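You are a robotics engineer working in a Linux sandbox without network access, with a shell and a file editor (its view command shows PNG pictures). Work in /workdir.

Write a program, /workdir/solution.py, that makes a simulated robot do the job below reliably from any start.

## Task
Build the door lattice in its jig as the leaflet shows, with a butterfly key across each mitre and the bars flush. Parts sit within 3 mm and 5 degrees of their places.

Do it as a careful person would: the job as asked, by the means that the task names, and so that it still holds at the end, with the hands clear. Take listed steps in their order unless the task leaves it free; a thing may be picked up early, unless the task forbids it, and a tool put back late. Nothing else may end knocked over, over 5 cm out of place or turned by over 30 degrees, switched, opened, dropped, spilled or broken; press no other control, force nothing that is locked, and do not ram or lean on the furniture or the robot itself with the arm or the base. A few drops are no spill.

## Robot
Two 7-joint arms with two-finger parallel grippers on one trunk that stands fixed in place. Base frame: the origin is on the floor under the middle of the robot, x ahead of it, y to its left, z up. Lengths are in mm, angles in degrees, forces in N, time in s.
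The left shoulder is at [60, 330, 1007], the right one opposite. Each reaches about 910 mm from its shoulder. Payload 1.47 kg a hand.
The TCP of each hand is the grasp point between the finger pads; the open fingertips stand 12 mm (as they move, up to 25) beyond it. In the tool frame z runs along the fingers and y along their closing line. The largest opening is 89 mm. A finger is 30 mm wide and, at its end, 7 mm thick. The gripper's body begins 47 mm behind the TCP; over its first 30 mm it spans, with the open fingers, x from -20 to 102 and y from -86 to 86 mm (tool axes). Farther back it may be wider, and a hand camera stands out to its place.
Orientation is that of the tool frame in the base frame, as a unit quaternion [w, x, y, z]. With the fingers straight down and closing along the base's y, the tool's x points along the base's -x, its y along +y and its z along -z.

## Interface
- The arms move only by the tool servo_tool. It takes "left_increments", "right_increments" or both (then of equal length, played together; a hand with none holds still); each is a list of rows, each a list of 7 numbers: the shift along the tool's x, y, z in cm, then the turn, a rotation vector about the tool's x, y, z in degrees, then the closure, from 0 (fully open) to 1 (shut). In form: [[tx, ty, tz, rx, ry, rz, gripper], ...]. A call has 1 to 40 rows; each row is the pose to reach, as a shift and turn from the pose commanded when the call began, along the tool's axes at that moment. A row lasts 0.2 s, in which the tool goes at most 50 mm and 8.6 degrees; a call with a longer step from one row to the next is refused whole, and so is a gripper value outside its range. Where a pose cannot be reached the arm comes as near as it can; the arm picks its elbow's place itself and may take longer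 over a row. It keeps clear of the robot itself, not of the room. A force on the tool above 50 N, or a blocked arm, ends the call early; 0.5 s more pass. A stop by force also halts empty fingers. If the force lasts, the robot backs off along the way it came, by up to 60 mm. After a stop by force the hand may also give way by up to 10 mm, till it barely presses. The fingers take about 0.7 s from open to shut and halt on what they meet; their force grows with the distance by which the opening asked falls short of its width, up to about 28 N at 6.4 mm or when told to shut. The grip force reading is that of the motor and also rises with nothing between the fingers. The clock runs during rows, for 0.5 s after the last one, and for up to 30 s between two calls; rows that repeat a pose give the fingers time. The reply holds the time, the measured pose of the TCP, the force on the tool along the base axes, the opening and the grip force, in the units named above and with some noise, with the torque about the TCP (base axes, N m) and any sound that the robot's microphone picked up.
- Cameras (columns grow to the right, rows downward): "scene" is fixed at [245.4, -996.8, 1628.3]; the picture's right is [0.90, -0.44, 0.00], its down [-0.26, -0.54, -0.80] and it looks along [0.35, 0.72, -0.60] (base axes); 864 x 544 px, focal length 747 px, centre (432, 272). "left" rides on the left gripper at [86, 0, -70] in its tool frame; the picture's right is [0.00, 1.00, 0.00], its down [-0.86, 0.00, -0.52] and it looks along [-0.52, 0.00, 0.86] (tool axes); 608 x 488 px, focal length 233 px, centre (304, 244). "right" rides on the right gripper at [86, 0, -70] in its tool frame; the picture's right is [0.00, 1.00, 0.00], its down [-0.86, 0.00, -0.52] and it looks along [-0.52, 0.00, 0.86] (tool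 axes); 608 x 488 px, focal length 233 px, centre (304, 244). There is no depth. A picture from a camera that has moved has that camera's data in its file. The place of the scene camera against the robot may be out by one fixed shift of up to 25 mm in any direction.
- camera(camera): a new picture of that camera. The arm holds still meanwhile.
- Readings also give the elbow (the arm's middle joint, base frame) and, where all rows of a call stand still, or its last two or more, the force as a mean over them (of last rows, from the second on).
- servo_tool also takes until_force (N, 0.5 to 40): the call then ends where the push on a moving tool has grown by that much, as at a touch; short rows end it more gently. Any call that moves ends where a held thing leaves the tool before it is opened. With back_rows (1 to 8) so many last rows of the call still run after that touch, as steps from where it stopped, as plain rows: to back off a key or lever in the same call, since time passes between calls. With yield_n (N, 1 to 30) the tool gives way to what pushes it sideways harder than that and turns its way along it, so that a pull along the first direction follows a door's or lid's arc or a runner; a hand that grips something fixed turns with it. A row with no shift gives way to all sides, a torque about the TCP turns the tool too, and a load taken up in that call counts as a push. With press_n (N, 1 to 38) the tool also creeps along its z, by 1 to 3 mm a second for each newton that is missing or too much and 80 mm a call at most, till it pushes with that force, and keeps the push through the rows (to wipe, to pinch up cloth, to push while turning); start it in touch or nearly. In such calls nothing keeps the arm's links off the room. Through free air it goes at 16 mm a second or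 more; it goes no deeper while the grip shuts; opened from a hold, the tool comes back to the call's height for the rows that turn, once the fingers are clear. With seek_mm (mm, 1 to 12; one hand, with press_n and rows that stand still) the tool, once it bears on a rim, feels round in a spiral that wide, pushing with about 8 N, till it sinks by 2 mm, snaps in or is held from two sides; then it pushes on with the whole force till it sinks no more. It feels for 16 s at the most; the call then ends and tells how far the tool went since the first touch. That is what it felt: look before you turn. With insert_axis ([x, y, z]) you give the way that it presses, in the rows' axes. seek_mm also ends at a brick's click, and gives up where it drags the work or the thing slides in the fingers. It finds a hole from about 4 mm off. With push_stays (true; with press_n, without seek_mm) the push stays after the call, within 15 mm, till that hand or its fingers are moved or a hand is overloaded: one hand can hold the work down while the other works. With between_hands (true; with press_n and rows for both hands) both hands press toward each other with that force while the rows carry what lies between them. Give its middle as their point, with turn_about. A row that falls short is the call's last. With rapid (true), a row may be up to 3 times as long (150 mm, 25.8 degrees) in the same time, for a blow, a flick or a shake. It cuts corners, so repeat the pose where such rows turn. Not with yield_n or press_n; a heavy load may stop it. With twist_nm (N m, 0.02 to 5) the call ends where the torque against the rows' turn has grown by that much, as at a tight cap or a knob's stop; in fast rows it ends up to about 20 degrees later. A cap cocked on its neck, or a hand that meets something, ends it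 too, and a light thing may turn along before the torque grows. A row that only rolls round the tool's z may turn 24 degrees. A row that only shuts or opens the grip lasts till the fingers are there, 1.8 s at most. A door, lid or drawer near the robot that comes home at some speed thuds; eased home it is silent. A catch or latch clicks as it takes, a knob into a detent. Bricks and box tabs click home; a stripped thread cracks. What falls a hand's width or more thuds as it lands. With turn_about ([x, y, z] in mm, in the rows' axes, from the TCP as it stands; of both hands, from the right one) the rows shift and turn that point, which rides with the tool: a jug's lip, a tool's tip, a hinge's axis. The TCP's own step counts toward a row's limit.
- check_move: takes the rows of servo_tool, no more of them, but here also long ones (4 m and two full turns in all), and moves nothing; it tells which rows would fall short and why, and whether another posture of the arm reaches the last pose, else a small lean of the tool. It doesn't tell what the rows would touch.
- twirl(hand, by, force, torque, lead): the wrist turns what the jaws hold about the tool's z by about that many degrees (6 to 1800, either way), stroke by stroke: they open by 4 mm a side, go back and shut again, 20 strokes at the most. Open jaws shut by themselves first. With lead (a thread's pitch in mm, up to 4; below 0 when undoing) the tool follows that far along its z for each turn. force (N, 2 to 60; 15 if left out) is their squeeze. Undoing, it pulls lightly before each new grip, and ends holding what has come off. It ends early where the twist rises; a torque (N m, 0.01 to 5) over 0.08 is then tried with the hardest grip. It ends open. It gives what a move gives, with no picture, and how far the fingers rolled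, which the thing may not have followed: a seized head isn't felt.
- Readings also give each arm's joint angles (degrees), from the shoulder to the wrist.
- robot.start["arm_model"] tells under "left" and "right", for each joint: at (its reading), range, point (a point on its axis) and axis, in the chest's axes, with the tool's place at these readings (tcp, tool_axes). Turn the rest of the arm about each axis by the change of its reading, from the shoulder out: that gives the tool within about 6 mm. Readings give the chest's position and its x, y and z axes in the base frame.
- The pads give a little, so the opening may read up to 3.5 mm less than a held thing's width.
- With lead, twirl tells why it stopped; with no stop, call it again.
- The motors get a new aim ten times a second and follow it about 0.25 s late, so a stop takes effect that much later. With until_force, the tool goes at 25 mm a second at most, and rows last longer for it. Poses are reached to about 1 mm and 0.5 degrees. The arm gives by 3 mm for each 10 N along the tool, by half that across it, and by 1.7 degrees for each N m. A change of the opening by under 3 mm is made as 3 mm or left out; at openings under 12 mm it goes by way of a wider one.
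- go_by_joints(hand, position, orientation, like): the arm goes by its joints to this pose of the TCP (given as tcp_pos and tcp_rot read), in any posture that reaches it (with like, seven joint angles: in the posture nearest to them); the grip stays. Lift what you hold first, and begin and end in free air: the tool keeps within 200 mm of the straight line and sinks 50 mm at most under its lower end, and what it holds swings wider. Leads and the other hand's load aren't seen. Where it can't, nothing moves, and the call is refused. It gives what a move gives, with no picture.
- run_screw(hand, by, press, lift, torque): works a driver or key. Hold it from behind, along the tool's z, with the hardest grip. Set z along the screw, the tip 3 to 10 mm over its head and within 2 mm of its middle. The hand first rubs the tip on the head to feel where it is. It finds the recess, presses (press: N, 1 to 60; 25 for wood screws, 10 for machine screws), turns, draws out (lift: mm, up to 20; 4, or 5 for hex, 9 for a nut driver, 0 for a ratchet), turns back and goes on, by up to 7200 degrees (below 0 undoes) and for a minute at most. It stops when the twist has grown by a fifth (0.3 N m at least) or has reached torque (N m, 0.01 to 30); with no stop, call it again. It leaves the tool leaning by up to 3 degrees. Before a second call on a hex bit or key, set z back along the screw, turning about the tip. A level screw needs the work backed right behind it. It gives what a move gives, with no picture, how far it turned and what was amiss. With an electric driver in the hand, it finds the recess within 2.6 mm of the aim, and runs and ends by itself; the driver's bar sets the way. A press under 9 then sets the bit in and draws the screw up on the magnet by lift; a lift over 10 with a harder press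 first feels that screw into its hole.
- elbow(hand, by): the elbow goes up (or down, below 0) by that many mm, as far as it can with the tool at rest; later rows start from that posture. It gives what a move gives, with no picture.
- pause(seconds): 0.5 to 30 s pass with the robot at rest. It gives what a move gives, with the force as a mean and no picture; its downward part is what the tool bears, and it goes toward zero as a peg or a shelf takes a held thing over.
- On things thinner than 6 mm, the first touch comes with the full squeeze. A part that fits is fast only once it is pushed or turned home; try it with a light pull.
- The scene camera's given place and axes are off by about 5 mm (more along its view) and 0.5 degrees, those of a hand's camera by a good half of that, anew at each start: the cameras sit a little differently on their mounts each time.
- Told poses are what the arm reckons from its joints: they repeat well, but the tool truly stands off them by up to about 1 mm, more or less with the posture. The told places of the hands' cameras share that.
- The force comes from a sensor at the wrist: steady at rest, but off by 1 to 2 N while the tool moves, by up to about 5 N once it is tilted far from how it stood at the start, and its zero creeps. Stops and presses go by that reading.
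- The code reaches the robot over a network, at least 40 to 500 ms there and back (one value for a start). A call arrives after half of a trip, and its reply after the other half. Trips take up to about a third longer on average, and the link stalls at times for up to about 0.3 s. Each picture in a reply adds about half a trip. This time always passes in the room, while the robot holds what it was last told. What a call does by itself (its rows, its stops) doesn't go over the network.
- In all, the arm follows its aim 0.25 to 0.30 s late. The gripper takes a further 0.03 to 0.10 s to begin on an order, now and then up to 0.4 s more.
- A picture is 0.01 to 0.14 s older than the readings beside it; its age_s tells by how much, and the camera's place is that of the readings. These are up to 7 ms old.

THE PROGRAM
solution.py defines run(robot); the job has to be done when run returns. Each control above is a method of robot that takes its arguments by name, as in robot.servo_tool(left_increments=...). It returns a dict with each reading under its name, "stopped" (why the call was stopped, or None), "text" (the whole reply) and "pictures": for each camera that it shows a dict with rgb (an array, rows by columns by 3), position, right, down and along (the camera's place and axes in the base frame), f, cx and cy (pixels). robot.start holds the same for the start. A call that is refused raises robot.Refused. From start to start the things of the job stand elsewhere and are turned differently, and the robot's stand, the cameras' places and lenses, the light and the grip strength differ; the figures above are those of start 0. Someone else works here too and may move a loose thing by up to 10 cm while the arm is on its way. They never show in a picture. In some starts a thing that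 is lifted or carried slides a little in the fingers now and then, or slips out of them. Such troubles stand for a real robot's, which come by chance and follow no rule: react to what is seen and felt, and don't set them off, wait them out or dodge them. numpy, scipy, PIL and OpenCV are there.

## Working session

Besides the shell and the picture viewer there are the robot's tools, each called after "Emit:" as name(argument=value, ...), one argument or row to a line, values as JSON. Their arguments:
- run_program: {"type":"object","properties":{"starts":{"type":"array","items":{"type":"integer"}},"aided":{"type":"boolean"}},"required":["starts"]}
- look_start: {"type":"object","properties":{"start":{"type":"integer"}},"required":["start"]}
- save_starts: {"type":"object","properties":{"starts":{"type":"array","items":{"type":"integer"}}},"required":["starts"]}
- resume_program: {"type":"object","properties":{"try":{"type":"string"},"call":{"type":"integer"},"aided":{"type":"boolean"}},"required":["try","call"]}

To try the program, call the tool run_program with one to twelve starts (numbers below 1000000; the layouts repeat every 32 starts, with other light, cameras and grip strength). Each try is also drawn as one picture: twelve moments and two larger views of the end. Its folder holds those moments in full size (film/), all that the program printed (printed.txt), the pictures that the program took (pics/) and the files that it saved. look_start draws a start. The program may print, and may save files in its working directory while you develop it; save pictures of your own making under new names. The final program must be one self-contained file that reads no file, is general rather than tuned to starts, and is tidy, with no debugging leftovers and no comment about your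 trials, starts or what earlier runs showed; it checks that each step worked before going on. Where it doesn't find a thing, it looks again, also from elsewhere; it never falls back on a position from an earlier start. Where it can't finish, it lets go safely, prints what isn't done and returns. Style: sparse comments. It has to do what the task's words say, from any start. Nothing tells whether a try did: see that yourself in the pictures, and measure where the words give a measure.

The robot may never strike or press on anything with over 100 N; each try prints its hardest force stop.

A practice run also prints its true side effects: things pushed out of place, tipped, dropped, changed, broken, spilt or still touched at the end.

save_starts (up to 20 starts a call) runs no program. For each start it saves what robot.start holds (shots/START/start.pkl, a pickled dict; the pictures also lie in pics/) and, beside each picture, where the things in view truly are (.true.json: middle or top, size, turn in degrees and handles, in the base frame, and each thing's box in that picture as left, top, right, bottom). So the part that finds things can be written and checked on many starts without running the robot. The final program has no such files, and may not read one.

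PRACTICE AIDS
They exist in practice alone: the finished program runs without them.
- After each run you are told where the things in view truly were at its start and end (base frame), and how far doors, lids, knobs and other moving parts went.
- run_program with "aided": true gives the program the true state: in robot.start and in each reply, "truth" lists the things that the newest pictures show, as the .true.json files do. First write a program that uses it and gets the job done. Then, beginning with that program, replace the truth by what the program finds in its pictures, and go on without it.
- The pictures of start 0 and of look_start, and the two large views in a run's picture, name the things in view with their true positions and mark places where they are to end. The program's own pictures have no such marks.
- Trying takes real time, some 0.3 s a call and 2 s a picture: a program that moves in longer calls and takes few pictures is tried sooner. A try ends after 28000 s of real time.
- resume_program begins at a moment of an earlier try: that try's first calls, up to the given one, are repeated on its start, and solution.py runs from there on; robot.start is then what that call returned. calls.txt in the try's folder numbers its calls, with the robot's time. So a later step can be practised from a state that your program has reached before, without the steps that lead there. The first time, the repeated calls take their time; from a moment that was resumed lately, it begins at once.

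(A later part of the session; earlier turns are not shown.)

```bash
                fit = fit_thing(slid, [shot], self.others(part), (5, 0.5, 5, 0.1, 5, 0.3), (7, 5, 3, 2, 1.5), pads)
                fit -= 0.05 + 0.005 * np.abs(slid.hull - expected).max()
                if fit > share:
                    share, part.pose = fit, slid.pose
            dbg('  WIDE', round(share, 2), six(inv(shot.tool @ arm.grip) @ part.pose))  # DBG
        if share < 0.5:
            raise Trouble(f"the {part.kind} has slid in the fingers")
        arm.grip = inv(shot.tool) @ part.pose

    def take(self, plan):
        arm, part, grip = plan.arm, plan.part, plan.grip
        part.pose = plan.start
        self.travel(arm, self.aloft(arm, arm.bias @ part.pose @ grip.pose))
        arm.open_to(65)
        for height in (24, 0):
            shot = self.look(arm)
            before = part.pose  # DBG
            share = fit_thing(part, [shot], self.things, ON_LEVEL, (7, 4, 3, 2, 1.5) if height else (5, 3, 2, 1.5))
            dbg('seen', round(share, 2), six(inv(before) @ part.pose), 'drift', six(inv(shot.tool) @ inv(arm.bias) @ arm.drift @ shot.tool)[:3], arm.opening, shot=shot, things=self.things)  # DBG
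            if share < 0.45:
                raise Trouble(f"the {part.kind} isn't where it was")
            arm.closure = 1 - plan.opening / FULL_OPENING
            goal = arm.drift @ raised(part.pose, height) @ grip.pose
            arm.glide(raised(goal, arm.aim[2, 3] - goal[2, 3] - 1), goal, stride=4, until_force=4)
            if apart(arm.pose, goal)[0] > 2.5:
                dbg('short', six(inv(goal) @ arm.pose), arm.opening)  # DBG
                raise Trouble(f"the fingers didn't get round the {part.kind}")
        arm.open_to(0)
        if abs(arm.opening - grip.width) > 2:
            dbg('width', arm.opening)  # DBG
            arm.open_to(max(plan.opening, arm.opening + 3.4))
            raise Trouble(f"the fingers didn't shut on the {part.kind}")
        arm.held, arm.width, arm.grip = part, arm.opening, inv(arm.aim) @ arm.drift @ part.pose
        self.rise(arm)
        self.check_held(arm)

    def release(self, arm):
        arm.held.pose, arm.held = inv(arm.drift) @ arm.pose @ arm.grip, None
        for spare in (3.4, 4.2, 6):
            if arm.opening < arm.width + 1:
                arm.open_to(arm.width + spare)
        dbg('  open', arm.width, arm.opening, arm.force)  # DBG
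        self.rise(arm)

    def set_down(self, arm, pose):
        self.travel(arm, self.aloft(arm, arm.bias @ pose @ inv(arm.grip)))
        with contextlib.suppress(Trouble):
            self.check_held(arm)
        arm.glide(arm.drift @ raised(pose, -6) @ inv(arm.grip), stride=4, until_force=4)
        self.release(arm)

    def insert(self, arm, goal):
        def tool(height):
            return arm.drift @ raised(goal, height) @ inv(arm.grip)

        rim = self.level + FRAME_TOP - goal[2, 3]
        arm.drift = arm.bias
        self.travel(arm, self.aloft(arm, tool(0)))
        self.check_held(arm)
        for radius in (1.0, 1.2, 1.6, 2.2, 2.8):
            arm.glide(tool(rim + 4), stride=5, until_force=10)
            self.check_held(arm)
            arm.glide(tool(rim + 2.5), stride=2)
            left = arm.work_down(tool(0), 5 if arm.held.kind == "rail" else 8, radius)
            dbg('  insert', round(left, 2), six(inv(goal) @ inv(arm.drift) @ arm.pose @ arm.grip), arm.force)  # DBG
            if left < 2:
                self.release(arm)
                return
        raise Trouble(f"the {arm.held.kind} didn't go in")

    def measure(self, arm, part):
        """Fits the part to two pictures from the raised hand."""
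        arm.open_to(70)
        shots = [self.look(arm)]
        across = flat(0, 0, 0, yaw_of(part.pose))[:3, 1] if part.kind != "key" else np.array([1.0, 0, 0])
        toward = np.sign(across @ (-2, np.sign(arm.shoulder[1] - arm.aim[1, 3]), 0))
        arm.glide(frame(60 * toward * across) @ arm.aim)
        shots.append(self.look(arm))
        share = fit_thing(part, shots, self.things, (4, 4, 4, 1, 2, 3), (6, 4, 3, 2, 1.5))
        dbg('measured', round(share, 2), shots=shots, things=self.things)  # DBG
        if share < 0.45:
            raise Trouble(f"the {part.kind} isn't where it was put")

    def press(self, part):
        """Works the higher end of a part down with the shut fingers."""
        rise = part.pose[2, 0] * part.shape.high[0]
        x = np.sign(rise) * 46 * (abs(rise) > 0.5 and part.kind != "key")
        top = Thing(part.kind, part.pose if part.up[2] > 0 else like_poses(part.kind, part.pose)[-1])
        grips = [Grip((x, 0, part.shape.high[2] + abs(rise) + 3), heading, lean, 0, lean / 40, (0,))
                 for heading, lean in itertools.product(range(0, 360, 45), (10, 25, 40))]
        ways = {way: hold._replace(pose=top.pose) for way, hold in self.holds(part, top.pose, grips=grips).items()
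                if np.allclose(hold.pose, top.pose)}
        plan = best_plan(part, ways, ways, self.setbacks)
        if plan is None:
            raise Trouble(f"the {part.kind} can't be pressed")
        arm = plan.arm
        self.travel(arm, self.aloft(arm, arm.bias @ top.pose @ plan.grip.pose))
        self.look(arm)
        arm.open_to(0)
        left = arm.work_down(arm.drift @ raised(top.pose, -2 * abs(rise) - 14) @ plan.grip.pose, 12, 1.5)
        dbg('pressed', plan.grip.note, left)  # DBG
        self.rise(arm)
        self.measure(arm, part)

    def clear_hands(self):
        """Puts down what a hand still holds, and lifts both hands off the work."""
        for arm in self.arms:
            part, arm.held = arm.held, None
            if part:
                arm.open_to(0)
            if part and arm.opening > 3:
                arm.held, arm.width = part, arm.opening
                self.rise(arm)
                self.set_down(arm, self.resting_place(arm))
            self.rise(arm)

    def resting_place(self, arm):
        part = arm.held
        part.pose = arm.pose @ arm.grip
        tip = Rotation.align_vectors([(0, 0, 1)], [part.up])[0].as_rotvec(degrees=True)
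        for pose in self.free_spots(part, resting(part.kind, tip)):
            tool = pose @ inv(arm.grip)
            if (strain(arm, tool) < 1 and arm.posture(tool) is not None
                    and Relief(self.jig, self.others(part), pose[:3, 3]).clearance(raised(tool, 3), arm.width + 6) > 2):
                return pose
        raise Trouble(f"there is no room to put the {part.kind} down")

    def step(self, kind, goal, presses):
        """Does the next thing that brings a part to the goal; gives the part once it sits there."""
        part = min(self.loose(kind), key=lambda part: offsets(part, goal))
        sideways, height = offsets(part, goal)
        if sideways < 30: dbg('OFFSETS', round(sideways, 2), round(height, 2), six(inv(goal) @ min(like_poses(kind, part.pose), key=lambda p: apart(p, goal)[1])))  # DBG
        if sideways < 2.4 and height < 2:
            return part
        if sideways < 4 and presses[part] < 2:
            self.current = part
            presses[part] += 1
            self.press(part)
            return None
        plan = self.choose(kind, goal)
        dbg('==', kind, plan.arm.side, plan.grip.note, plan.opening, round(plan.cost, 1), six(plan.start), six(plan.goal))  # DBG
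        self.current, presses[plan.part] = plan.part, 0
        self.setbacks[plan.arm, plan.grip] += 0.7
        self.take(plan)
        if apart(plan.goal, goal)[0] < 1:
            self.insert(plan.arm, plan.goal)
            self.measure(plan.arm, plan.part)
        else:
            self.set_down(plan.arm, plan.goal)
            plan.part.pose = plan.goal
        return None

    def fill(self, kind, goal):
        """Sees to it that a part of this kind sits at the goal, looking round anew after each trouble."""
        presses, troubles, troubled = collections.Counter(), 0, False
        self.setbacks.clear()
        for _ in range(16):
            try:
                if troubled:
                    self.clear_hands()
                    point = self.current.pose[:2, 3]
                    self.take_stock(self.inspect(point, 200 + 25 * (troubles % 3)), (point, (230, 230)))
                if troubled and self.missing(kind) or not self.loose(kind):
                    self.tour(troubles)
                if not self.loose(kind):
                    raise Trouble(f"no {kind} is to be seen")
                troubled, part = False, self.step(kind, goal, presses)
                if part:
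                    part.pose = flat(*part.pose[:2, 3], goal[2, 3], yaw_of(part.pose))
                    part.settled = True
                    return part
            except Trouble as trouble:
                dbg('TROUBLE', trouble)  # DBG
                troubles, troubled = troubles + 1, True
        raise Trouble(f"a {kind} couldn't be fitted")

    def build(self):
        self.survey()
        self.current = self.jig
        for name, kind, place in lattice_places():
            dbg('#####', name)  # DBG
            self.placed[name] = self.fill(kind, self.jig.pose @ place)
        shots = self.inspect(self.spot(0, 0), 250)
        for name, kind, place in lattice_places():
            part = self.placed[name]
            share = fit_thing(part, shots, self.things, (4, 4, 4, 1, 2, 3), (4, 3, 2, 1.5))
            dbg('FINAL', name, round(share, 2), np.round(offsets(part, self.jig.pose @ place), 2))  # DBG
        for arm in self.arms:
            self.park(arm)
E
python - <<'E'
p='/workdir/src/a_core.py'; s=open(p).read()
s=s.replace("import collections\n","import collections\nimport contextlib\n")
open(p,'w').write(s)
p='/workdir/src/z_run.py'; s=open(p).read()
a=s.index("def dbg")
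s=s[:a]+'''def dbg(*a,shot=None,shots=None,things=None):
    print(Counted.n,*a)
    if shot is not None: pickle.dump((pack(shot),[(t.kind,t.pose,t.settled) for t in things]),open(f's{Counted.n:04d}.pkl','wb'))
    if shots is not None: pickle.dump(([pack(s) for s in shots],[(t.kind,t.pose,t.settled) for t in things]),open(f'm{Counted.n:04d}.pkl','wb'))
def run(robot):
    job=Builder(Counted(robot))
    try: job.build(); print('DONE', Counted.n, Counted.clock)
    except Exception: print(traceback.format_exc())
'''
s=s.replace("            Counted.n+=1;","            if Counted.n>1500: raise RuntimeError('too long')\n            Counted.n+=1;")
open(p,'w').write(s)
E
cd /workdir; cat >> off.py <<'E'
def dbg(*a,**k): print(*a)
def loadm(f):
    D,T=pickle.load(open(f,'rb')); return [unpack(d) for d in D],[Thing(*t) for t in T]
E
sh mk.sh; cat > t3.py <<'E'
from off import *
for n in map(int,sys.argv[1:]):
    T=scene_data(n); job=Builder(FakeRobot); job.things=T; job.jig,job.rack=T[:2]; T[0].settled=T[1].settled=True
    job.edges=ConvexHull(np.vstack([t.hull[:,:2] for t in T])).equations
    t=time.time(); out=[]
    for name,kind,pl in lattice_places():
        goal=job.jig.pose@pl
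        for k in range(4):
            try: b=job.choose(kind,goal)
            except Exception as e: out.append(f'[{name}: {e!r}]'); break
            b.part.pose=b.goal; fin=apart(b.goal,goal)[0]<1
            out.append(f'{b.arm.side[0].upper()}{b.grip.width:.0f}/{b.grip.note[2]}:{b.cost:.0f}'+('' if fin else f'>>{six(inv(job.jig.pose)@b.goal)[[0,1,5]].round()}'))
            if fin: b.part.settled=True; break
    print(n,job.jig.pose[:2,3].round(),' '.join(out),f'{time.time()-t:.0f}s',flush=True)
E
sed -i 's/thr=.7,/thr=.76,/' t1.py; sh par.sh t1.py | cut -c1-12 | grep -v ' 18'; sh par.sh t3.py
```

```text
  rej upper 
  rej key [0
0 [721.  80.] L32/20:2 L32/30:3 L43/26:13 L32/20:1 L16/40:7 R16/40:7 R16/20:6 R28/30:4 L31/45:8 L8/40:6 R8/30:4 R8/30:2 R8/40:4 R8/40:3 R8/30:3 R8/20:2 4s
1 [671.  29.] L32/20:2 L32/30:3 L43/18:12 L32/20:2 L28/30:5 R16/20:6 R28/20:5 R28/20:3 L8/40:4 R8/30:3 R8/20:2 R8/20:2 R8/20:2 R8/20:2 R8/20:2 R8/20:1 4s
2 [621. 130.] L32/20:2 L43/14:11 L32/20:3 L32/20:1 L28/20:3 L28/20:3 L28/20:3 R28/20:3 L8/20:3 L8/20:3 R8/20:2 R8/20:2 R8/30:3 R8/20:2 R8/20:2 R8/20:2 4s
3 [671.  30.] L32/20:2 L32/20:2 L43/18:12 L32/20:2 L28/30:5 L28/40:6 R28/20:5 R28/30:4 R8/40:5 R8/30:3 R8/20:2 R8/20:2 R8/20:2 R8/20:2 R8/20:2 R8/20:1 4s
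4 [721.  30.] L32/20:2 L32/30:3 L43/26:14 L32/20:2 L16/40:7 R16/40:7 L28/40:5 R28/20:3 R43/45:9 R8/40:6 R8/30:3 R8/20:2 R8/30:3 R8/30:2 R8/20:2 R8/20:2 4s
5 [621. -20.] L32/20:2 R32/10:8 L32/20:6 L32/20:1 L28/20:4 R28/20:4 R28/20:4 R16/10:5 R8/20:2 R8/20:2 R8/20:2 R8/20:2 R8/20:2 R8/20:2 R8/20:2 R8/20:1 4s
6 [722. -70.] L32/20:2 L32/40:5 L32/20:15>>[-35. 250. 150.] R43/26:13 L32/20:2 L16/40:7 R16/40:7 R28/20:4 R28/20:3 R43/25:8 R8/30:4 R8/20:2 R8/20:2 R8/20:2 R8/20:2 R8/20:2 R8/20:2 5s
7 [670. -21.] L32/20:2 L32/30:3 L43/22:13 L32/20:1 R28/40:5 R28/30:5 L28/20:3 R28/20:3 R8/40:4 R8/20:3 R8/20:2 R8/20:4 R8/20:2 R8/20:2 R8/20:2 R8/20:1 4s
8 [670.  30.] L32/20:2 L43/14:12 L43/18:12 L32/20:1 L28/30:5 L28/40:5 L28/20:4 R28/20:2 R8/40:5 R8/30:3 R8/20:2 R8/20:2 R8/20:2 R8/20:2 R8/20:2 R8/20:1 4s
9 [621.  79.] L32/20:2 L32/20:4 L32/20:3 L32/20:2 L28/20:3 L28/20:4 R28/20:4 R28/10:3 R8/30:3 R8/20:2 R8/20:2 R8/20:4 R8/20:2 R8/20:2 R8/20:2 R8/20:1 4s
10 [671.  80.] L32/20:2 L32/20:2 L43/14:11 L43/14:13 L28/20:5 L28/30:6 R16/20:6 R28/20:3 L8/30:4 R8/30:3 R8/20:2 L8/20:3 R8/30:3 R8/20:2 R8/20:2 R8/20:2 4s
11 [621. -20.] L32/20:2 L32/20:2 L32/20:6 L32/20:1 L28/20:4 R28/20:4 R28/20:4 R28/40:5 R8/20:2 R8/20:2 R8/20:2 R8/20:2 R8/20:2 R8/20:2 R8/20:2 R8/20:1 4s
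12 [621.  30.] L32/20:2 L32/20:2 L32/20:4 L32/20:1 L28/20:4 R28/20:4 R28/20:4 R16/30:7 R8/20:3 R8/20:2 R8/20:2 R8/20:2 R8/20:2 R8/20:1 R8/20:2 R8/20:1 4s
13 [671.  80.] L32/20:2 L32/10:8 L43/14:11 L32/20:3 L28/20:4 L28/30:5 L28/20:3 R28/20:3 L8/30:4 R8/30:3 R8/20:2 R8/20:4 R8/30:3 R8/20:2 R8/20:2 R8/20:2 4s
14 [671. -70.] L32/20:2 L32/40:3 R43/14:11 L32/20:1 R28/30:5 R28/20:4 R28/20:4 R28/20:3 R8/30:3 R8/20:2 R8/20:2 R8/20:2 R8/20:2 R8/20:2 R8/20:2 R8/20:1 4s
15 [571. -20.] L32/20:2 L32/10:6 L32/20:3 L32/20:1 R28/20:3 R28/20:4 L28/10:3 R28/10:3 R8/20:2 R8/20:2 R8/20:1 L8/20:2 R8/20:2 R8/20:1 R8/20:1 R8/20:1 4s
16 [720.  30.] L32/20:2 L43/26:16 L31/22:14 L32/20:2 L16/40:7 R16/40:7 R16/20:6 R28/20:3 R43/45:9 R8/40:6 R8/30:3 R8/20:2 R8/30:3 R8/30:2 R8/20:2 R8/20:2 4s
17 [671. 130.] L32/20:2 L32/20:2 L43/14:11 L32/10:7 L28/20:4 L28/30:5 L28/30:4 R28/20:3 L8/30:4 L8/30:3 R8/30:3 R8/20:2 R8/40:4 R8/30:3 R8/20:2 R8/20:2 4s
18 [721.  29.] L32/20:2 L32/30:3 L43/26:14 L32/20:2 L16/40:8 R16/40:7 L28/30:4 R28/20:3 R43/45:9 L8/40:4 R8/30:3 R8/20:2 R8/30:3 R8/30:2 R8/20:2 R8/20:2 4s
19 [671. -20.] L32/20:2 L31/14:13 L43/22:13 L32/20:2 R28/40:5 R28/30:5 R28/20:4 R28/30:5 R8/30:4 R8/20:2 R8/20:2 R8/20:2 R8/20:2 R8/20:2 R8/20:2 R8/20:1 4s
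20 [721.  80.] L32/20:2 L32/20:2 L43/26:13 L32/20:1 L28/40:6 L28/40:7 L28/20:5 R28/20:3 L31/45:9 L8/40:5 R8/30:3 R8/20:3 R8/40:4 R8/40:3 R8/30:2 R8/20:2 4s
21 [671. -20.] L32/20:2 L32/30:2 L43/22:13 L32/20:2 R28/40:5 R28/30:5 R28/20:4 R28/20:4 R8/30:4 R8/20:2 R8/20:2 R8/20:4 R8/20:2 R8/20:2 R8/20:2 R8/20:1 4s
22 [671.  80.] L32/20:2 L32/20:2 L43/14:11 L32/20:5>>[-95. 300.  90.] L32/20:2 L28/20:4 L28/30:5 L28/20:3 R28/20:3 L8/20:3 R8/30:3 R8/20:2 R8/20:2 R8/30:3 R8/20:2 R8/20:2 R8/20:2 5s
23 [671.  80.] L32/20:3 L32/20:4 L43/14:11 L32/20:1 L28/30:5 L28/30:5 R16/20:5 R28/20:3 L8/30:4 L8/30:3 R8/20:2 R8/20:2 R8/30:3 R8/20:2 R8/20:2 R8/20:2 4s
24 [721. -20.] L32/20:2 L43/14:22>>[ -5. 200.   0.] L32/40:3 L31/26:15 L32/30:3 L16/40:8 R16/40:7 R28/20:4 R28/40:5 R43/35:9 R8/40:4 R8/20:2 R8/20:4 R8/30:2 R8/30:2 R8/20:2 R8/20:2 4s
25 [621.  80.] L32/20:3 L32/10:5 L32/20:3 L32/20:1 L28/20:4 L28/20:4 L28/30:4 R28/20:3 L8/20:2 R8/20:2 R8/20:2 R8/20:2 R8/20:2 R8/20:2 R8/20:2 R8/20:1 4s
26 [721. -20.] L32/20:2 L31/26:14 R43/26:14 L32/20:2 L16/40:7 R16/40:7 R28/20:4 R28/20:3 R43/45:9 R8/40:5 R8/20:2 R8/20:3 R8/30:2 R8/30:2 R8/20:2 R8/20:2 4s
27 [621.  29.] L32/20:2 L32/20:4 L32/20:4 L32/20:1 L28/20:4 R28/20:4 R28/20:4 R28/20:4 L8/20:2 R8/20:2 R8/20:2 L8/20:2 R8/20:2 R8/20:1 R8/20:2 R8/20:1 4s
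28 [721.  79.] L32/20:2 L32/20:2 L43/26:13 L43/14:17 L28/40:6 R16/40:7 L28/30:4 R28/20:3 L43/25:10 L8/40:5 R8/30:3 R8/20:2 R8/40:4 R8/40:3 R8/30:2 R8/20:2 4s
29 [721. 132.] L32/20:2 L32/20:2 L43/22:12 L32/20:1 L28/40:6 L28/40:6 L28/20:4 R28/20:3 L43/35:8 L8/40:5 L8/40:4 R8/30:3 R8/40:6 R8/40:5 R8/40:3 R8/30:2 4s
30 [721.  30.] L32/20:2 L43/26:17 L31/26:15 L32/20:2 L16/40:7 R16/40:7 L28/40:5 R28/20:3 R43/45:9 R8/40:6 R8/30:3 R8/20:2 R8/30:3 R8/30:2 R8/20:2 R8/20:2 4s
31 [621.  79.] L32/20:2 L32/20:1 L32/20:3 L31/14:13 L28/20:3 L28/20:4 L28/20:3 R28/20:3 L8/20:2 R8/20:2 R8/20:2 R8/20:2 R8/20:2 R8/20:2 R8/20:2 R8/20:1 4s
```

```bash
cd /workdir && ls && cat mk.sh && wc -l src/*.py && cat src/a_core.py
```

```text
__pycache__
ex_base.py
geo.py
m1.py
m2.py
m3.py
meas.py
mk.sh
mont.py
off.py
par.sh
pics
runs
shots
solution.py
src
start0
t1.py
t2.py
t3.py
t4.py
t5.py
t6.py
tmp
v1.py
v2.py
v3.py
v4.py
v5.py
cat src/*.py > solution.py; python -m pyflakes solution.py 2>/dev/null || python -m py_compile solution.py
  277 src/a_core.py
  201 src/b_vision.py
  164 src/c_find.py
  170 src/d_arm.py
  170 src/e_plan.py
  190 src/f_bench.py
  239 src/g_job.py
   33 src/z_run.py
 1444 total
"""Builds the door lattice in its jig: rails, butterfly keys, lower bars, upper bars.

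Poses are 4x4 matrices in the base frame (mm); angles are in degrees. A part's own frame has
its origin in the middle of its underside, x along its length and z up.
"""
import collections
import contextlib
import functools
import itertools

import cv2
import numpy as np
from scipy.ndimage import gaussian_filter1d
from scipy.optimize import least_squares
from scipy.spatial import ConvexHull, cKDTree
from scipy.spatial.transform import Rotation

BENCH_HEIGHT = 740.0
JIG_HALF, JIG_FLOOR, JIG_PLATE = 145.0, 8.0, 11.0
FRAME_TOP = 30.0
RAIL_OFFSET = 109.0
BAR_LINES = (-66.0, -26.0, 26.0, 66.0)
FULL_OPENING = 89.0
TRAVEL_HEIGHT = 58.0
CAMERA_PLACE, GAZE = np.array([86.0, 0, -70]), np.array([-0.28, 0, 0.96])
FIXTURES, BARS = ("jig", "rack"), ("lower bar", "upper bar")
BOX_EDGES = [(i + k, (i + 1) % 4 + k) for i in range(4) for k in (0, 4)] + [(i, i + 4) for i in range(4)]


# Geometry

def frame(position=(0, 0, 0), turn=(0, 0, 0)):
    pose = np.eye(4)
    pose[:3, :3] = cv2.Rodrigues(np.radians(np.asarray(turn, float)))[0]
    pose[:3, 3] = position
    return pose


def flat(x, y, z, yaw=0.0):
    return frame((x, y, z), (0, 0, yaw))


def leaning(position, heading, lean):
    """Tool pose with the fingers pointing down and, by the lean, toward the heading."""
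    return flat(*position, heading) @ frame(turn=(0, -lean, 0)) @ np.diag([1.0, -1, -1, 1])


def inv(pose):
    return np.linalg.inv(pose)


def apply(pose, points):
    return np.asarray(points, float) @ pose[:3, :3].T + pose[:3, 3]


def raised(pose, height):
    return frame((0, 0, height)) @ pose


def turn_of(pose):
    return Rotation.from_matrix(pose[:3, :3]).as_rotvec(degrees=True)


def yaw_of(pose):
    return np.degrees(np.arctan2(pose[1, 0], pose[0, 0]))


def heading_of(tool):
    return np.degrees(np.arctan2(tool[0, 1], -tool[1, 1]))


def apart(a, b):
    step = inv(a) @ b
    return np.linalg.norm(step[:3, 3]), np.linalg.norm(turn_of(step))


def between(a, b, share):
    step = inv(a) @ b
    return a @ frame(step[:3, 3] * share, turn_of(step) * share)


def wrap(angle):
    return (angle + 180) % 360 - 180


def unit(vectors):
    return vectors / np.linalg.norm(vectors, axis=-1, keepdims=True).clip(1e-12)


def box(x0, x1, y0, y1, z0, z1):
    return [(x0, y0), (x1, y0), (x1, y1), (x0, y1)], z0, z1


def corners_of(prisms):
    return np.array([[(*xy, z) for z in (z0, z1) for xy in outline]
                     for outline, z0, z1 in prisms], float)


def half_spaces(corners):
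    a, b, c = (corners[:, i] for i in ([0, 1, 2, 3, 0, 4], [1, 2, 3, 0, 1, 5], [4, 5, 6, 7, 2, 6]))
    normals = unit(np.cross(b - a, c - a))
    normals *= np.sign(((a - corners.mean(1, keepdims=True)) * normals).sum(2, keepdims=True))
    return normals, (normals * a).sum(2)


def rays_hit(points, directions, normals, offsets):
    size = (len(points), *offsets.shape)
    normals = normals.reshape(-1, 3).T
    rate = (directions @ normals).reshape(size)
    rate[np.abs(rate) < 1e-9] = 1e-9
    reach = (offsets - (points @ normals).reshape(size)) / rate
    return (np.where(rate < 0, reach, 0).max(2) < np.where(rate > 0, reach, 1e9).min(2)).any(1)


class Shape:
    """A solid made of four-sided prisms, with sample points along its true edges."""

    def __init__(self, prisms, spacing):
        self.corners = corners_of(prisms)
        self.low, self.high = self.corners.min((0, 1)), self.corners.max((0, 1))
        self.hull = corners_of([box(*np.column_stack([self.low, self.high]).ravel())])[0]
        self.faces, self.hull_faces = half_spaces(self.corners), half_spaces(self.hull[None])
        points, tangents = [], []
        for corner, (i, j) in itertools.product(self.corners, BOX_EDGES):
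            count = max(1, int(np.linalg.norm(corner[j] - corner[i]) / spacing))
            points += [corner[i] + (corner[j] - corner[i]) * (k + 0.5) / count for k in range(count)]
            tangents += [corner[j] - corner[i]] * count
        points, tangents = np.array(points), unit(np.array(tangents))
        u = unit(np.cross(tangents, [0.3, 0.5, 0.81]))
        v = np.cross(tangents, u)
        probes = np.array([np.cos(a) * u + np.sin(a) * v for a in np.arange(24) * np.pi / 12])
        inside = np.array([self.contains(points + 0.03 * probe) for probe in probes])
        solid, outward = inside.sum(0), -unit((probes * inside[..., None]).sum(0))
        keep = np.flatnonzero((solid != 12) & (solid < 24))
        doubles = cKDTree(points[keep]).query_pairs(0.4 * spacing, output_type="ndarray")
        keep = np.delete(keep, doubles[:, 1])
        self.points, self.tangents, self.outward = points[keep], tangents[keep], outward[keep]
        self.convex = solid[keep] < 12

    def contains(self, points):
        normals, offsets = self.faces
        depth = (points @ normals.reshape(-1, 3).T).reshape(len(points), *offsets.shape)
        return (depth <= offsets + 1e-9).all(2).any(1)

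    def hides(self, points, eye, skin):
        directions = unit(eye - points)
        hidden = rays_hit(points, directions, *self.hull_faces)
        hidden[hidden] = rays_hit(points[hidden], directions[hidden],
                                  self.faces[0], self.faces[1] - skin)
        return hidden


def jig_prisms():
    outer, inner, end, floor, top = 144.75, 125.5, 70.2, 7.6, 16.6
    prisms = [box(-outer, outer, -outer, outer, 0, floor)]
    for a, b in itertools.product((1, -1), repeat=2):
        prisms += [box(a * inner, a * outer, b * end, b * outer, floor, top),
                   box(a * end, a * inner, b * inner, b * outer, floor, top)]
    return prisms


def rack_prisms():
    half_x, half_y, slot, floor, top = 112.8, 130.8, 100.25, 5.0, 9.6
    walls = [-half_y, *(32 * (k - 3.5) + s * 5 for k in range(8) for s in (-1, 1)), half_y]
    return ([box(-half_x, half_x, -half_y, half_y, 0, floor)]
            + [box(s * slot, s * half_x, -half_y, half_y, floor, top) for s in (1, -1)]
            + [box(-slot, slot, a, b, floor, top) for a, b in zip(walls[::2], walls[1::2])])


def teeth(half_length, half_gap):
    ends = [-half_length, *(line + s * half_gap for line in BAR_LINES for s in (-1, 1)), half_length]
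    return list(zip(ends[::2], ends[1::2]))


def rail_prisms():
    """The side with the pockets faces +y."""
    top, socket_floor, end = 22.0, 14.0, 70.33
    prisms = [box(-end, end, -16, 10, 0, top), box(-end, end, 10, 16, 0, 4)]
    prisms += [box(a, b, 10, 16, 4, top) for a, b in teeth(end, 4.33)[1:-1]]
    tip, heel = np.array([124.8, -16]), np.array([92.8, 16])
    along, inward, middle = unit(heel - tip), unit(np.array([-1.0, -1])), (tip + heel) / 2
    waist = [middle + s * 4.92 * along for s in (-1, 1)]
    wing = [middle + s * 8.4 * along + 14.2 * inward for s in (-1, 1)]
    foot = (wing[0][0], -16)
    pieces = [([(end, -16), tip, heel, (end, 16)], 0, socket_floor),
              ([foot, tip, waist[0], wing[0]], socket_floor, top),
              ([(end, -16), foot, wing[0], wing[1]], socket_floor, top),
              ([wing[1], waist[1], heel, (end, 16)], socket_floor, top),
              ([(end, -16), wing[1], (end, 16), (end, 0)], socket_floor, top)]
    return prisms + [(np.array(outline) * (s, 1), z0, z1) for s in (1, -1) for outline, z0, z1 in pieces]


def key_prisms():
    return [([(0, -4.42), (s * 13.85, -7.8), (s * 13.85, 7.8), (0, 4.42)], 0.2, 16.8) for s in (1, -1)]


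def bar_prisms(notches_up):
    spine, comb = ((0.1, 8.7), (8.7, 17.9)) if notches_up else ((9.3, 17.9), (0.1, 9.3))
    return ([box(-98.15, 98.15, -3.96, 3.96, *spine)]
            + [box(a, b, -3.96, 3.96, *comb) for a, b in teeth(98.15, 4.58)])


SHAPES = {"jig": Shape(jig_prisms(), 3.0), "rack": Shape(rack_prisms(), 3.5),
          "rail": Shape(rail_prisms(), 1.8), "key": Shape(key_prisms(), 0.9),
          "lower bar": Shape(bar_prisms(True), 1.5), "upper bar": Shape(bar_prisms(False), 1.5)}
TOPPLED = {"rail": ((90, 0, 0), (-90, 0, 0), (180, 0, 0)), "key": ((90, 0, 0), (0, 90, 0)),
           "lower bar": ((90, 0, 0), (180, 0, 0)), "upper bar": ((90, 0, 0), (180, 0, 0))}


class Thing:
    def __init__(self, kind, pose, settled=False):
        self.kind, self.pose, self.settled = kind, pose, settled

    @property
    def shape(self):
        return SHAPES[self.kind]

    @property
    def hull(self):
        return apply(self.pose, self.shape.hull)

    @property
    def pale(self):
        return self.kind in ("key", *BARS)

    @property
    def up(self):
        """The thing's own axis that points up most nearly."""
        rise = self.pose[2, :3]
        return np.sign(rise) * (np.arange(3) == np.abs(rise).argmax())

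    @property
    def plain(self):
        """Whether a face without notches is on top."""
        return self.kind != "key" and self.up[2] == (1 if self.kind == "upper bar" else -1)

    def crisp(self, index):
        """Which of these edge samples lie neither in a corner nor low down, where shadows blur them."""
        levels = self.shape.hull @ self.up
        floor = levels.max() - 3.5 if self.pale else levels.min() + 1
        return self.shape.convex[index] & (self.shape.points[index] @ self.up > floor)


def resting(kind, turn):
    """Pose of a part that is turned over like this and rests centred on the origin."""
    corners = apply(frame(turn=turn), SHAPES[kind].hull)
    return frame((*-corners.mean(0)[:2], -round(corners[:, 2].min())), turn)


def like_poses(kind, pose):
    """The poses at which a part takes up the same room as at this one."""
    turns = [(0, 0, 0), (0, 0, 180), (180, 0, 0), (0, 180, 0)][:{"rail": 1, "key": 4}.get(kind, 2)]
    return [pose @ resting(kind, turn) for turn in turns]


def offsets(part, goal):
    """How far the part's corners are from where they belong: sideways at most, and in height at most."""
    gaps = min((part.hull - apply(pose, part.shape.hull) for pose in like_poses(part.kind, goal)),
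               key=np.linalg.norm)
    return np.linalg.norm(gaps[:, :2], axis=1).max(), gaps[:, 2].max()


def tip_length(opening):
    return np.interp(opening, [0, 18, 36, 53, 71, 89], [25.0, 25.5, 24.7, 22.6, 18.6, 12.5])


def hand_boxes(opening):
    """Pads, ribs, links, body and camera of a hand, in its tool frame."""
    tip, inner = tip_length(opening), opening / 2
    boxes = []
    for s in (1, -1):
        boxes += [box(-15, 15, s * inner, s * (inner + 6.6), tip - 42, tip),
                  box(-8.5, 8.5, s * inner, s * (inner + 12.5), tip - 42, tip - 7),
                  box(-17, 17, s * inner, s * (inner + 20), tip - 55, tip - 36),
                  box(-18, 18, s * inner, s * min(86, inner + 58), -47, tip - 54)]
    return boxes + [box(-24, 28, -65, 65, -77, -47), box(-38, 38, -65, 65, -150, -77),
                    box(66, 104, -20, 20, -100, -58), box(-50, 50, -50, 50, -330, -150)]
```

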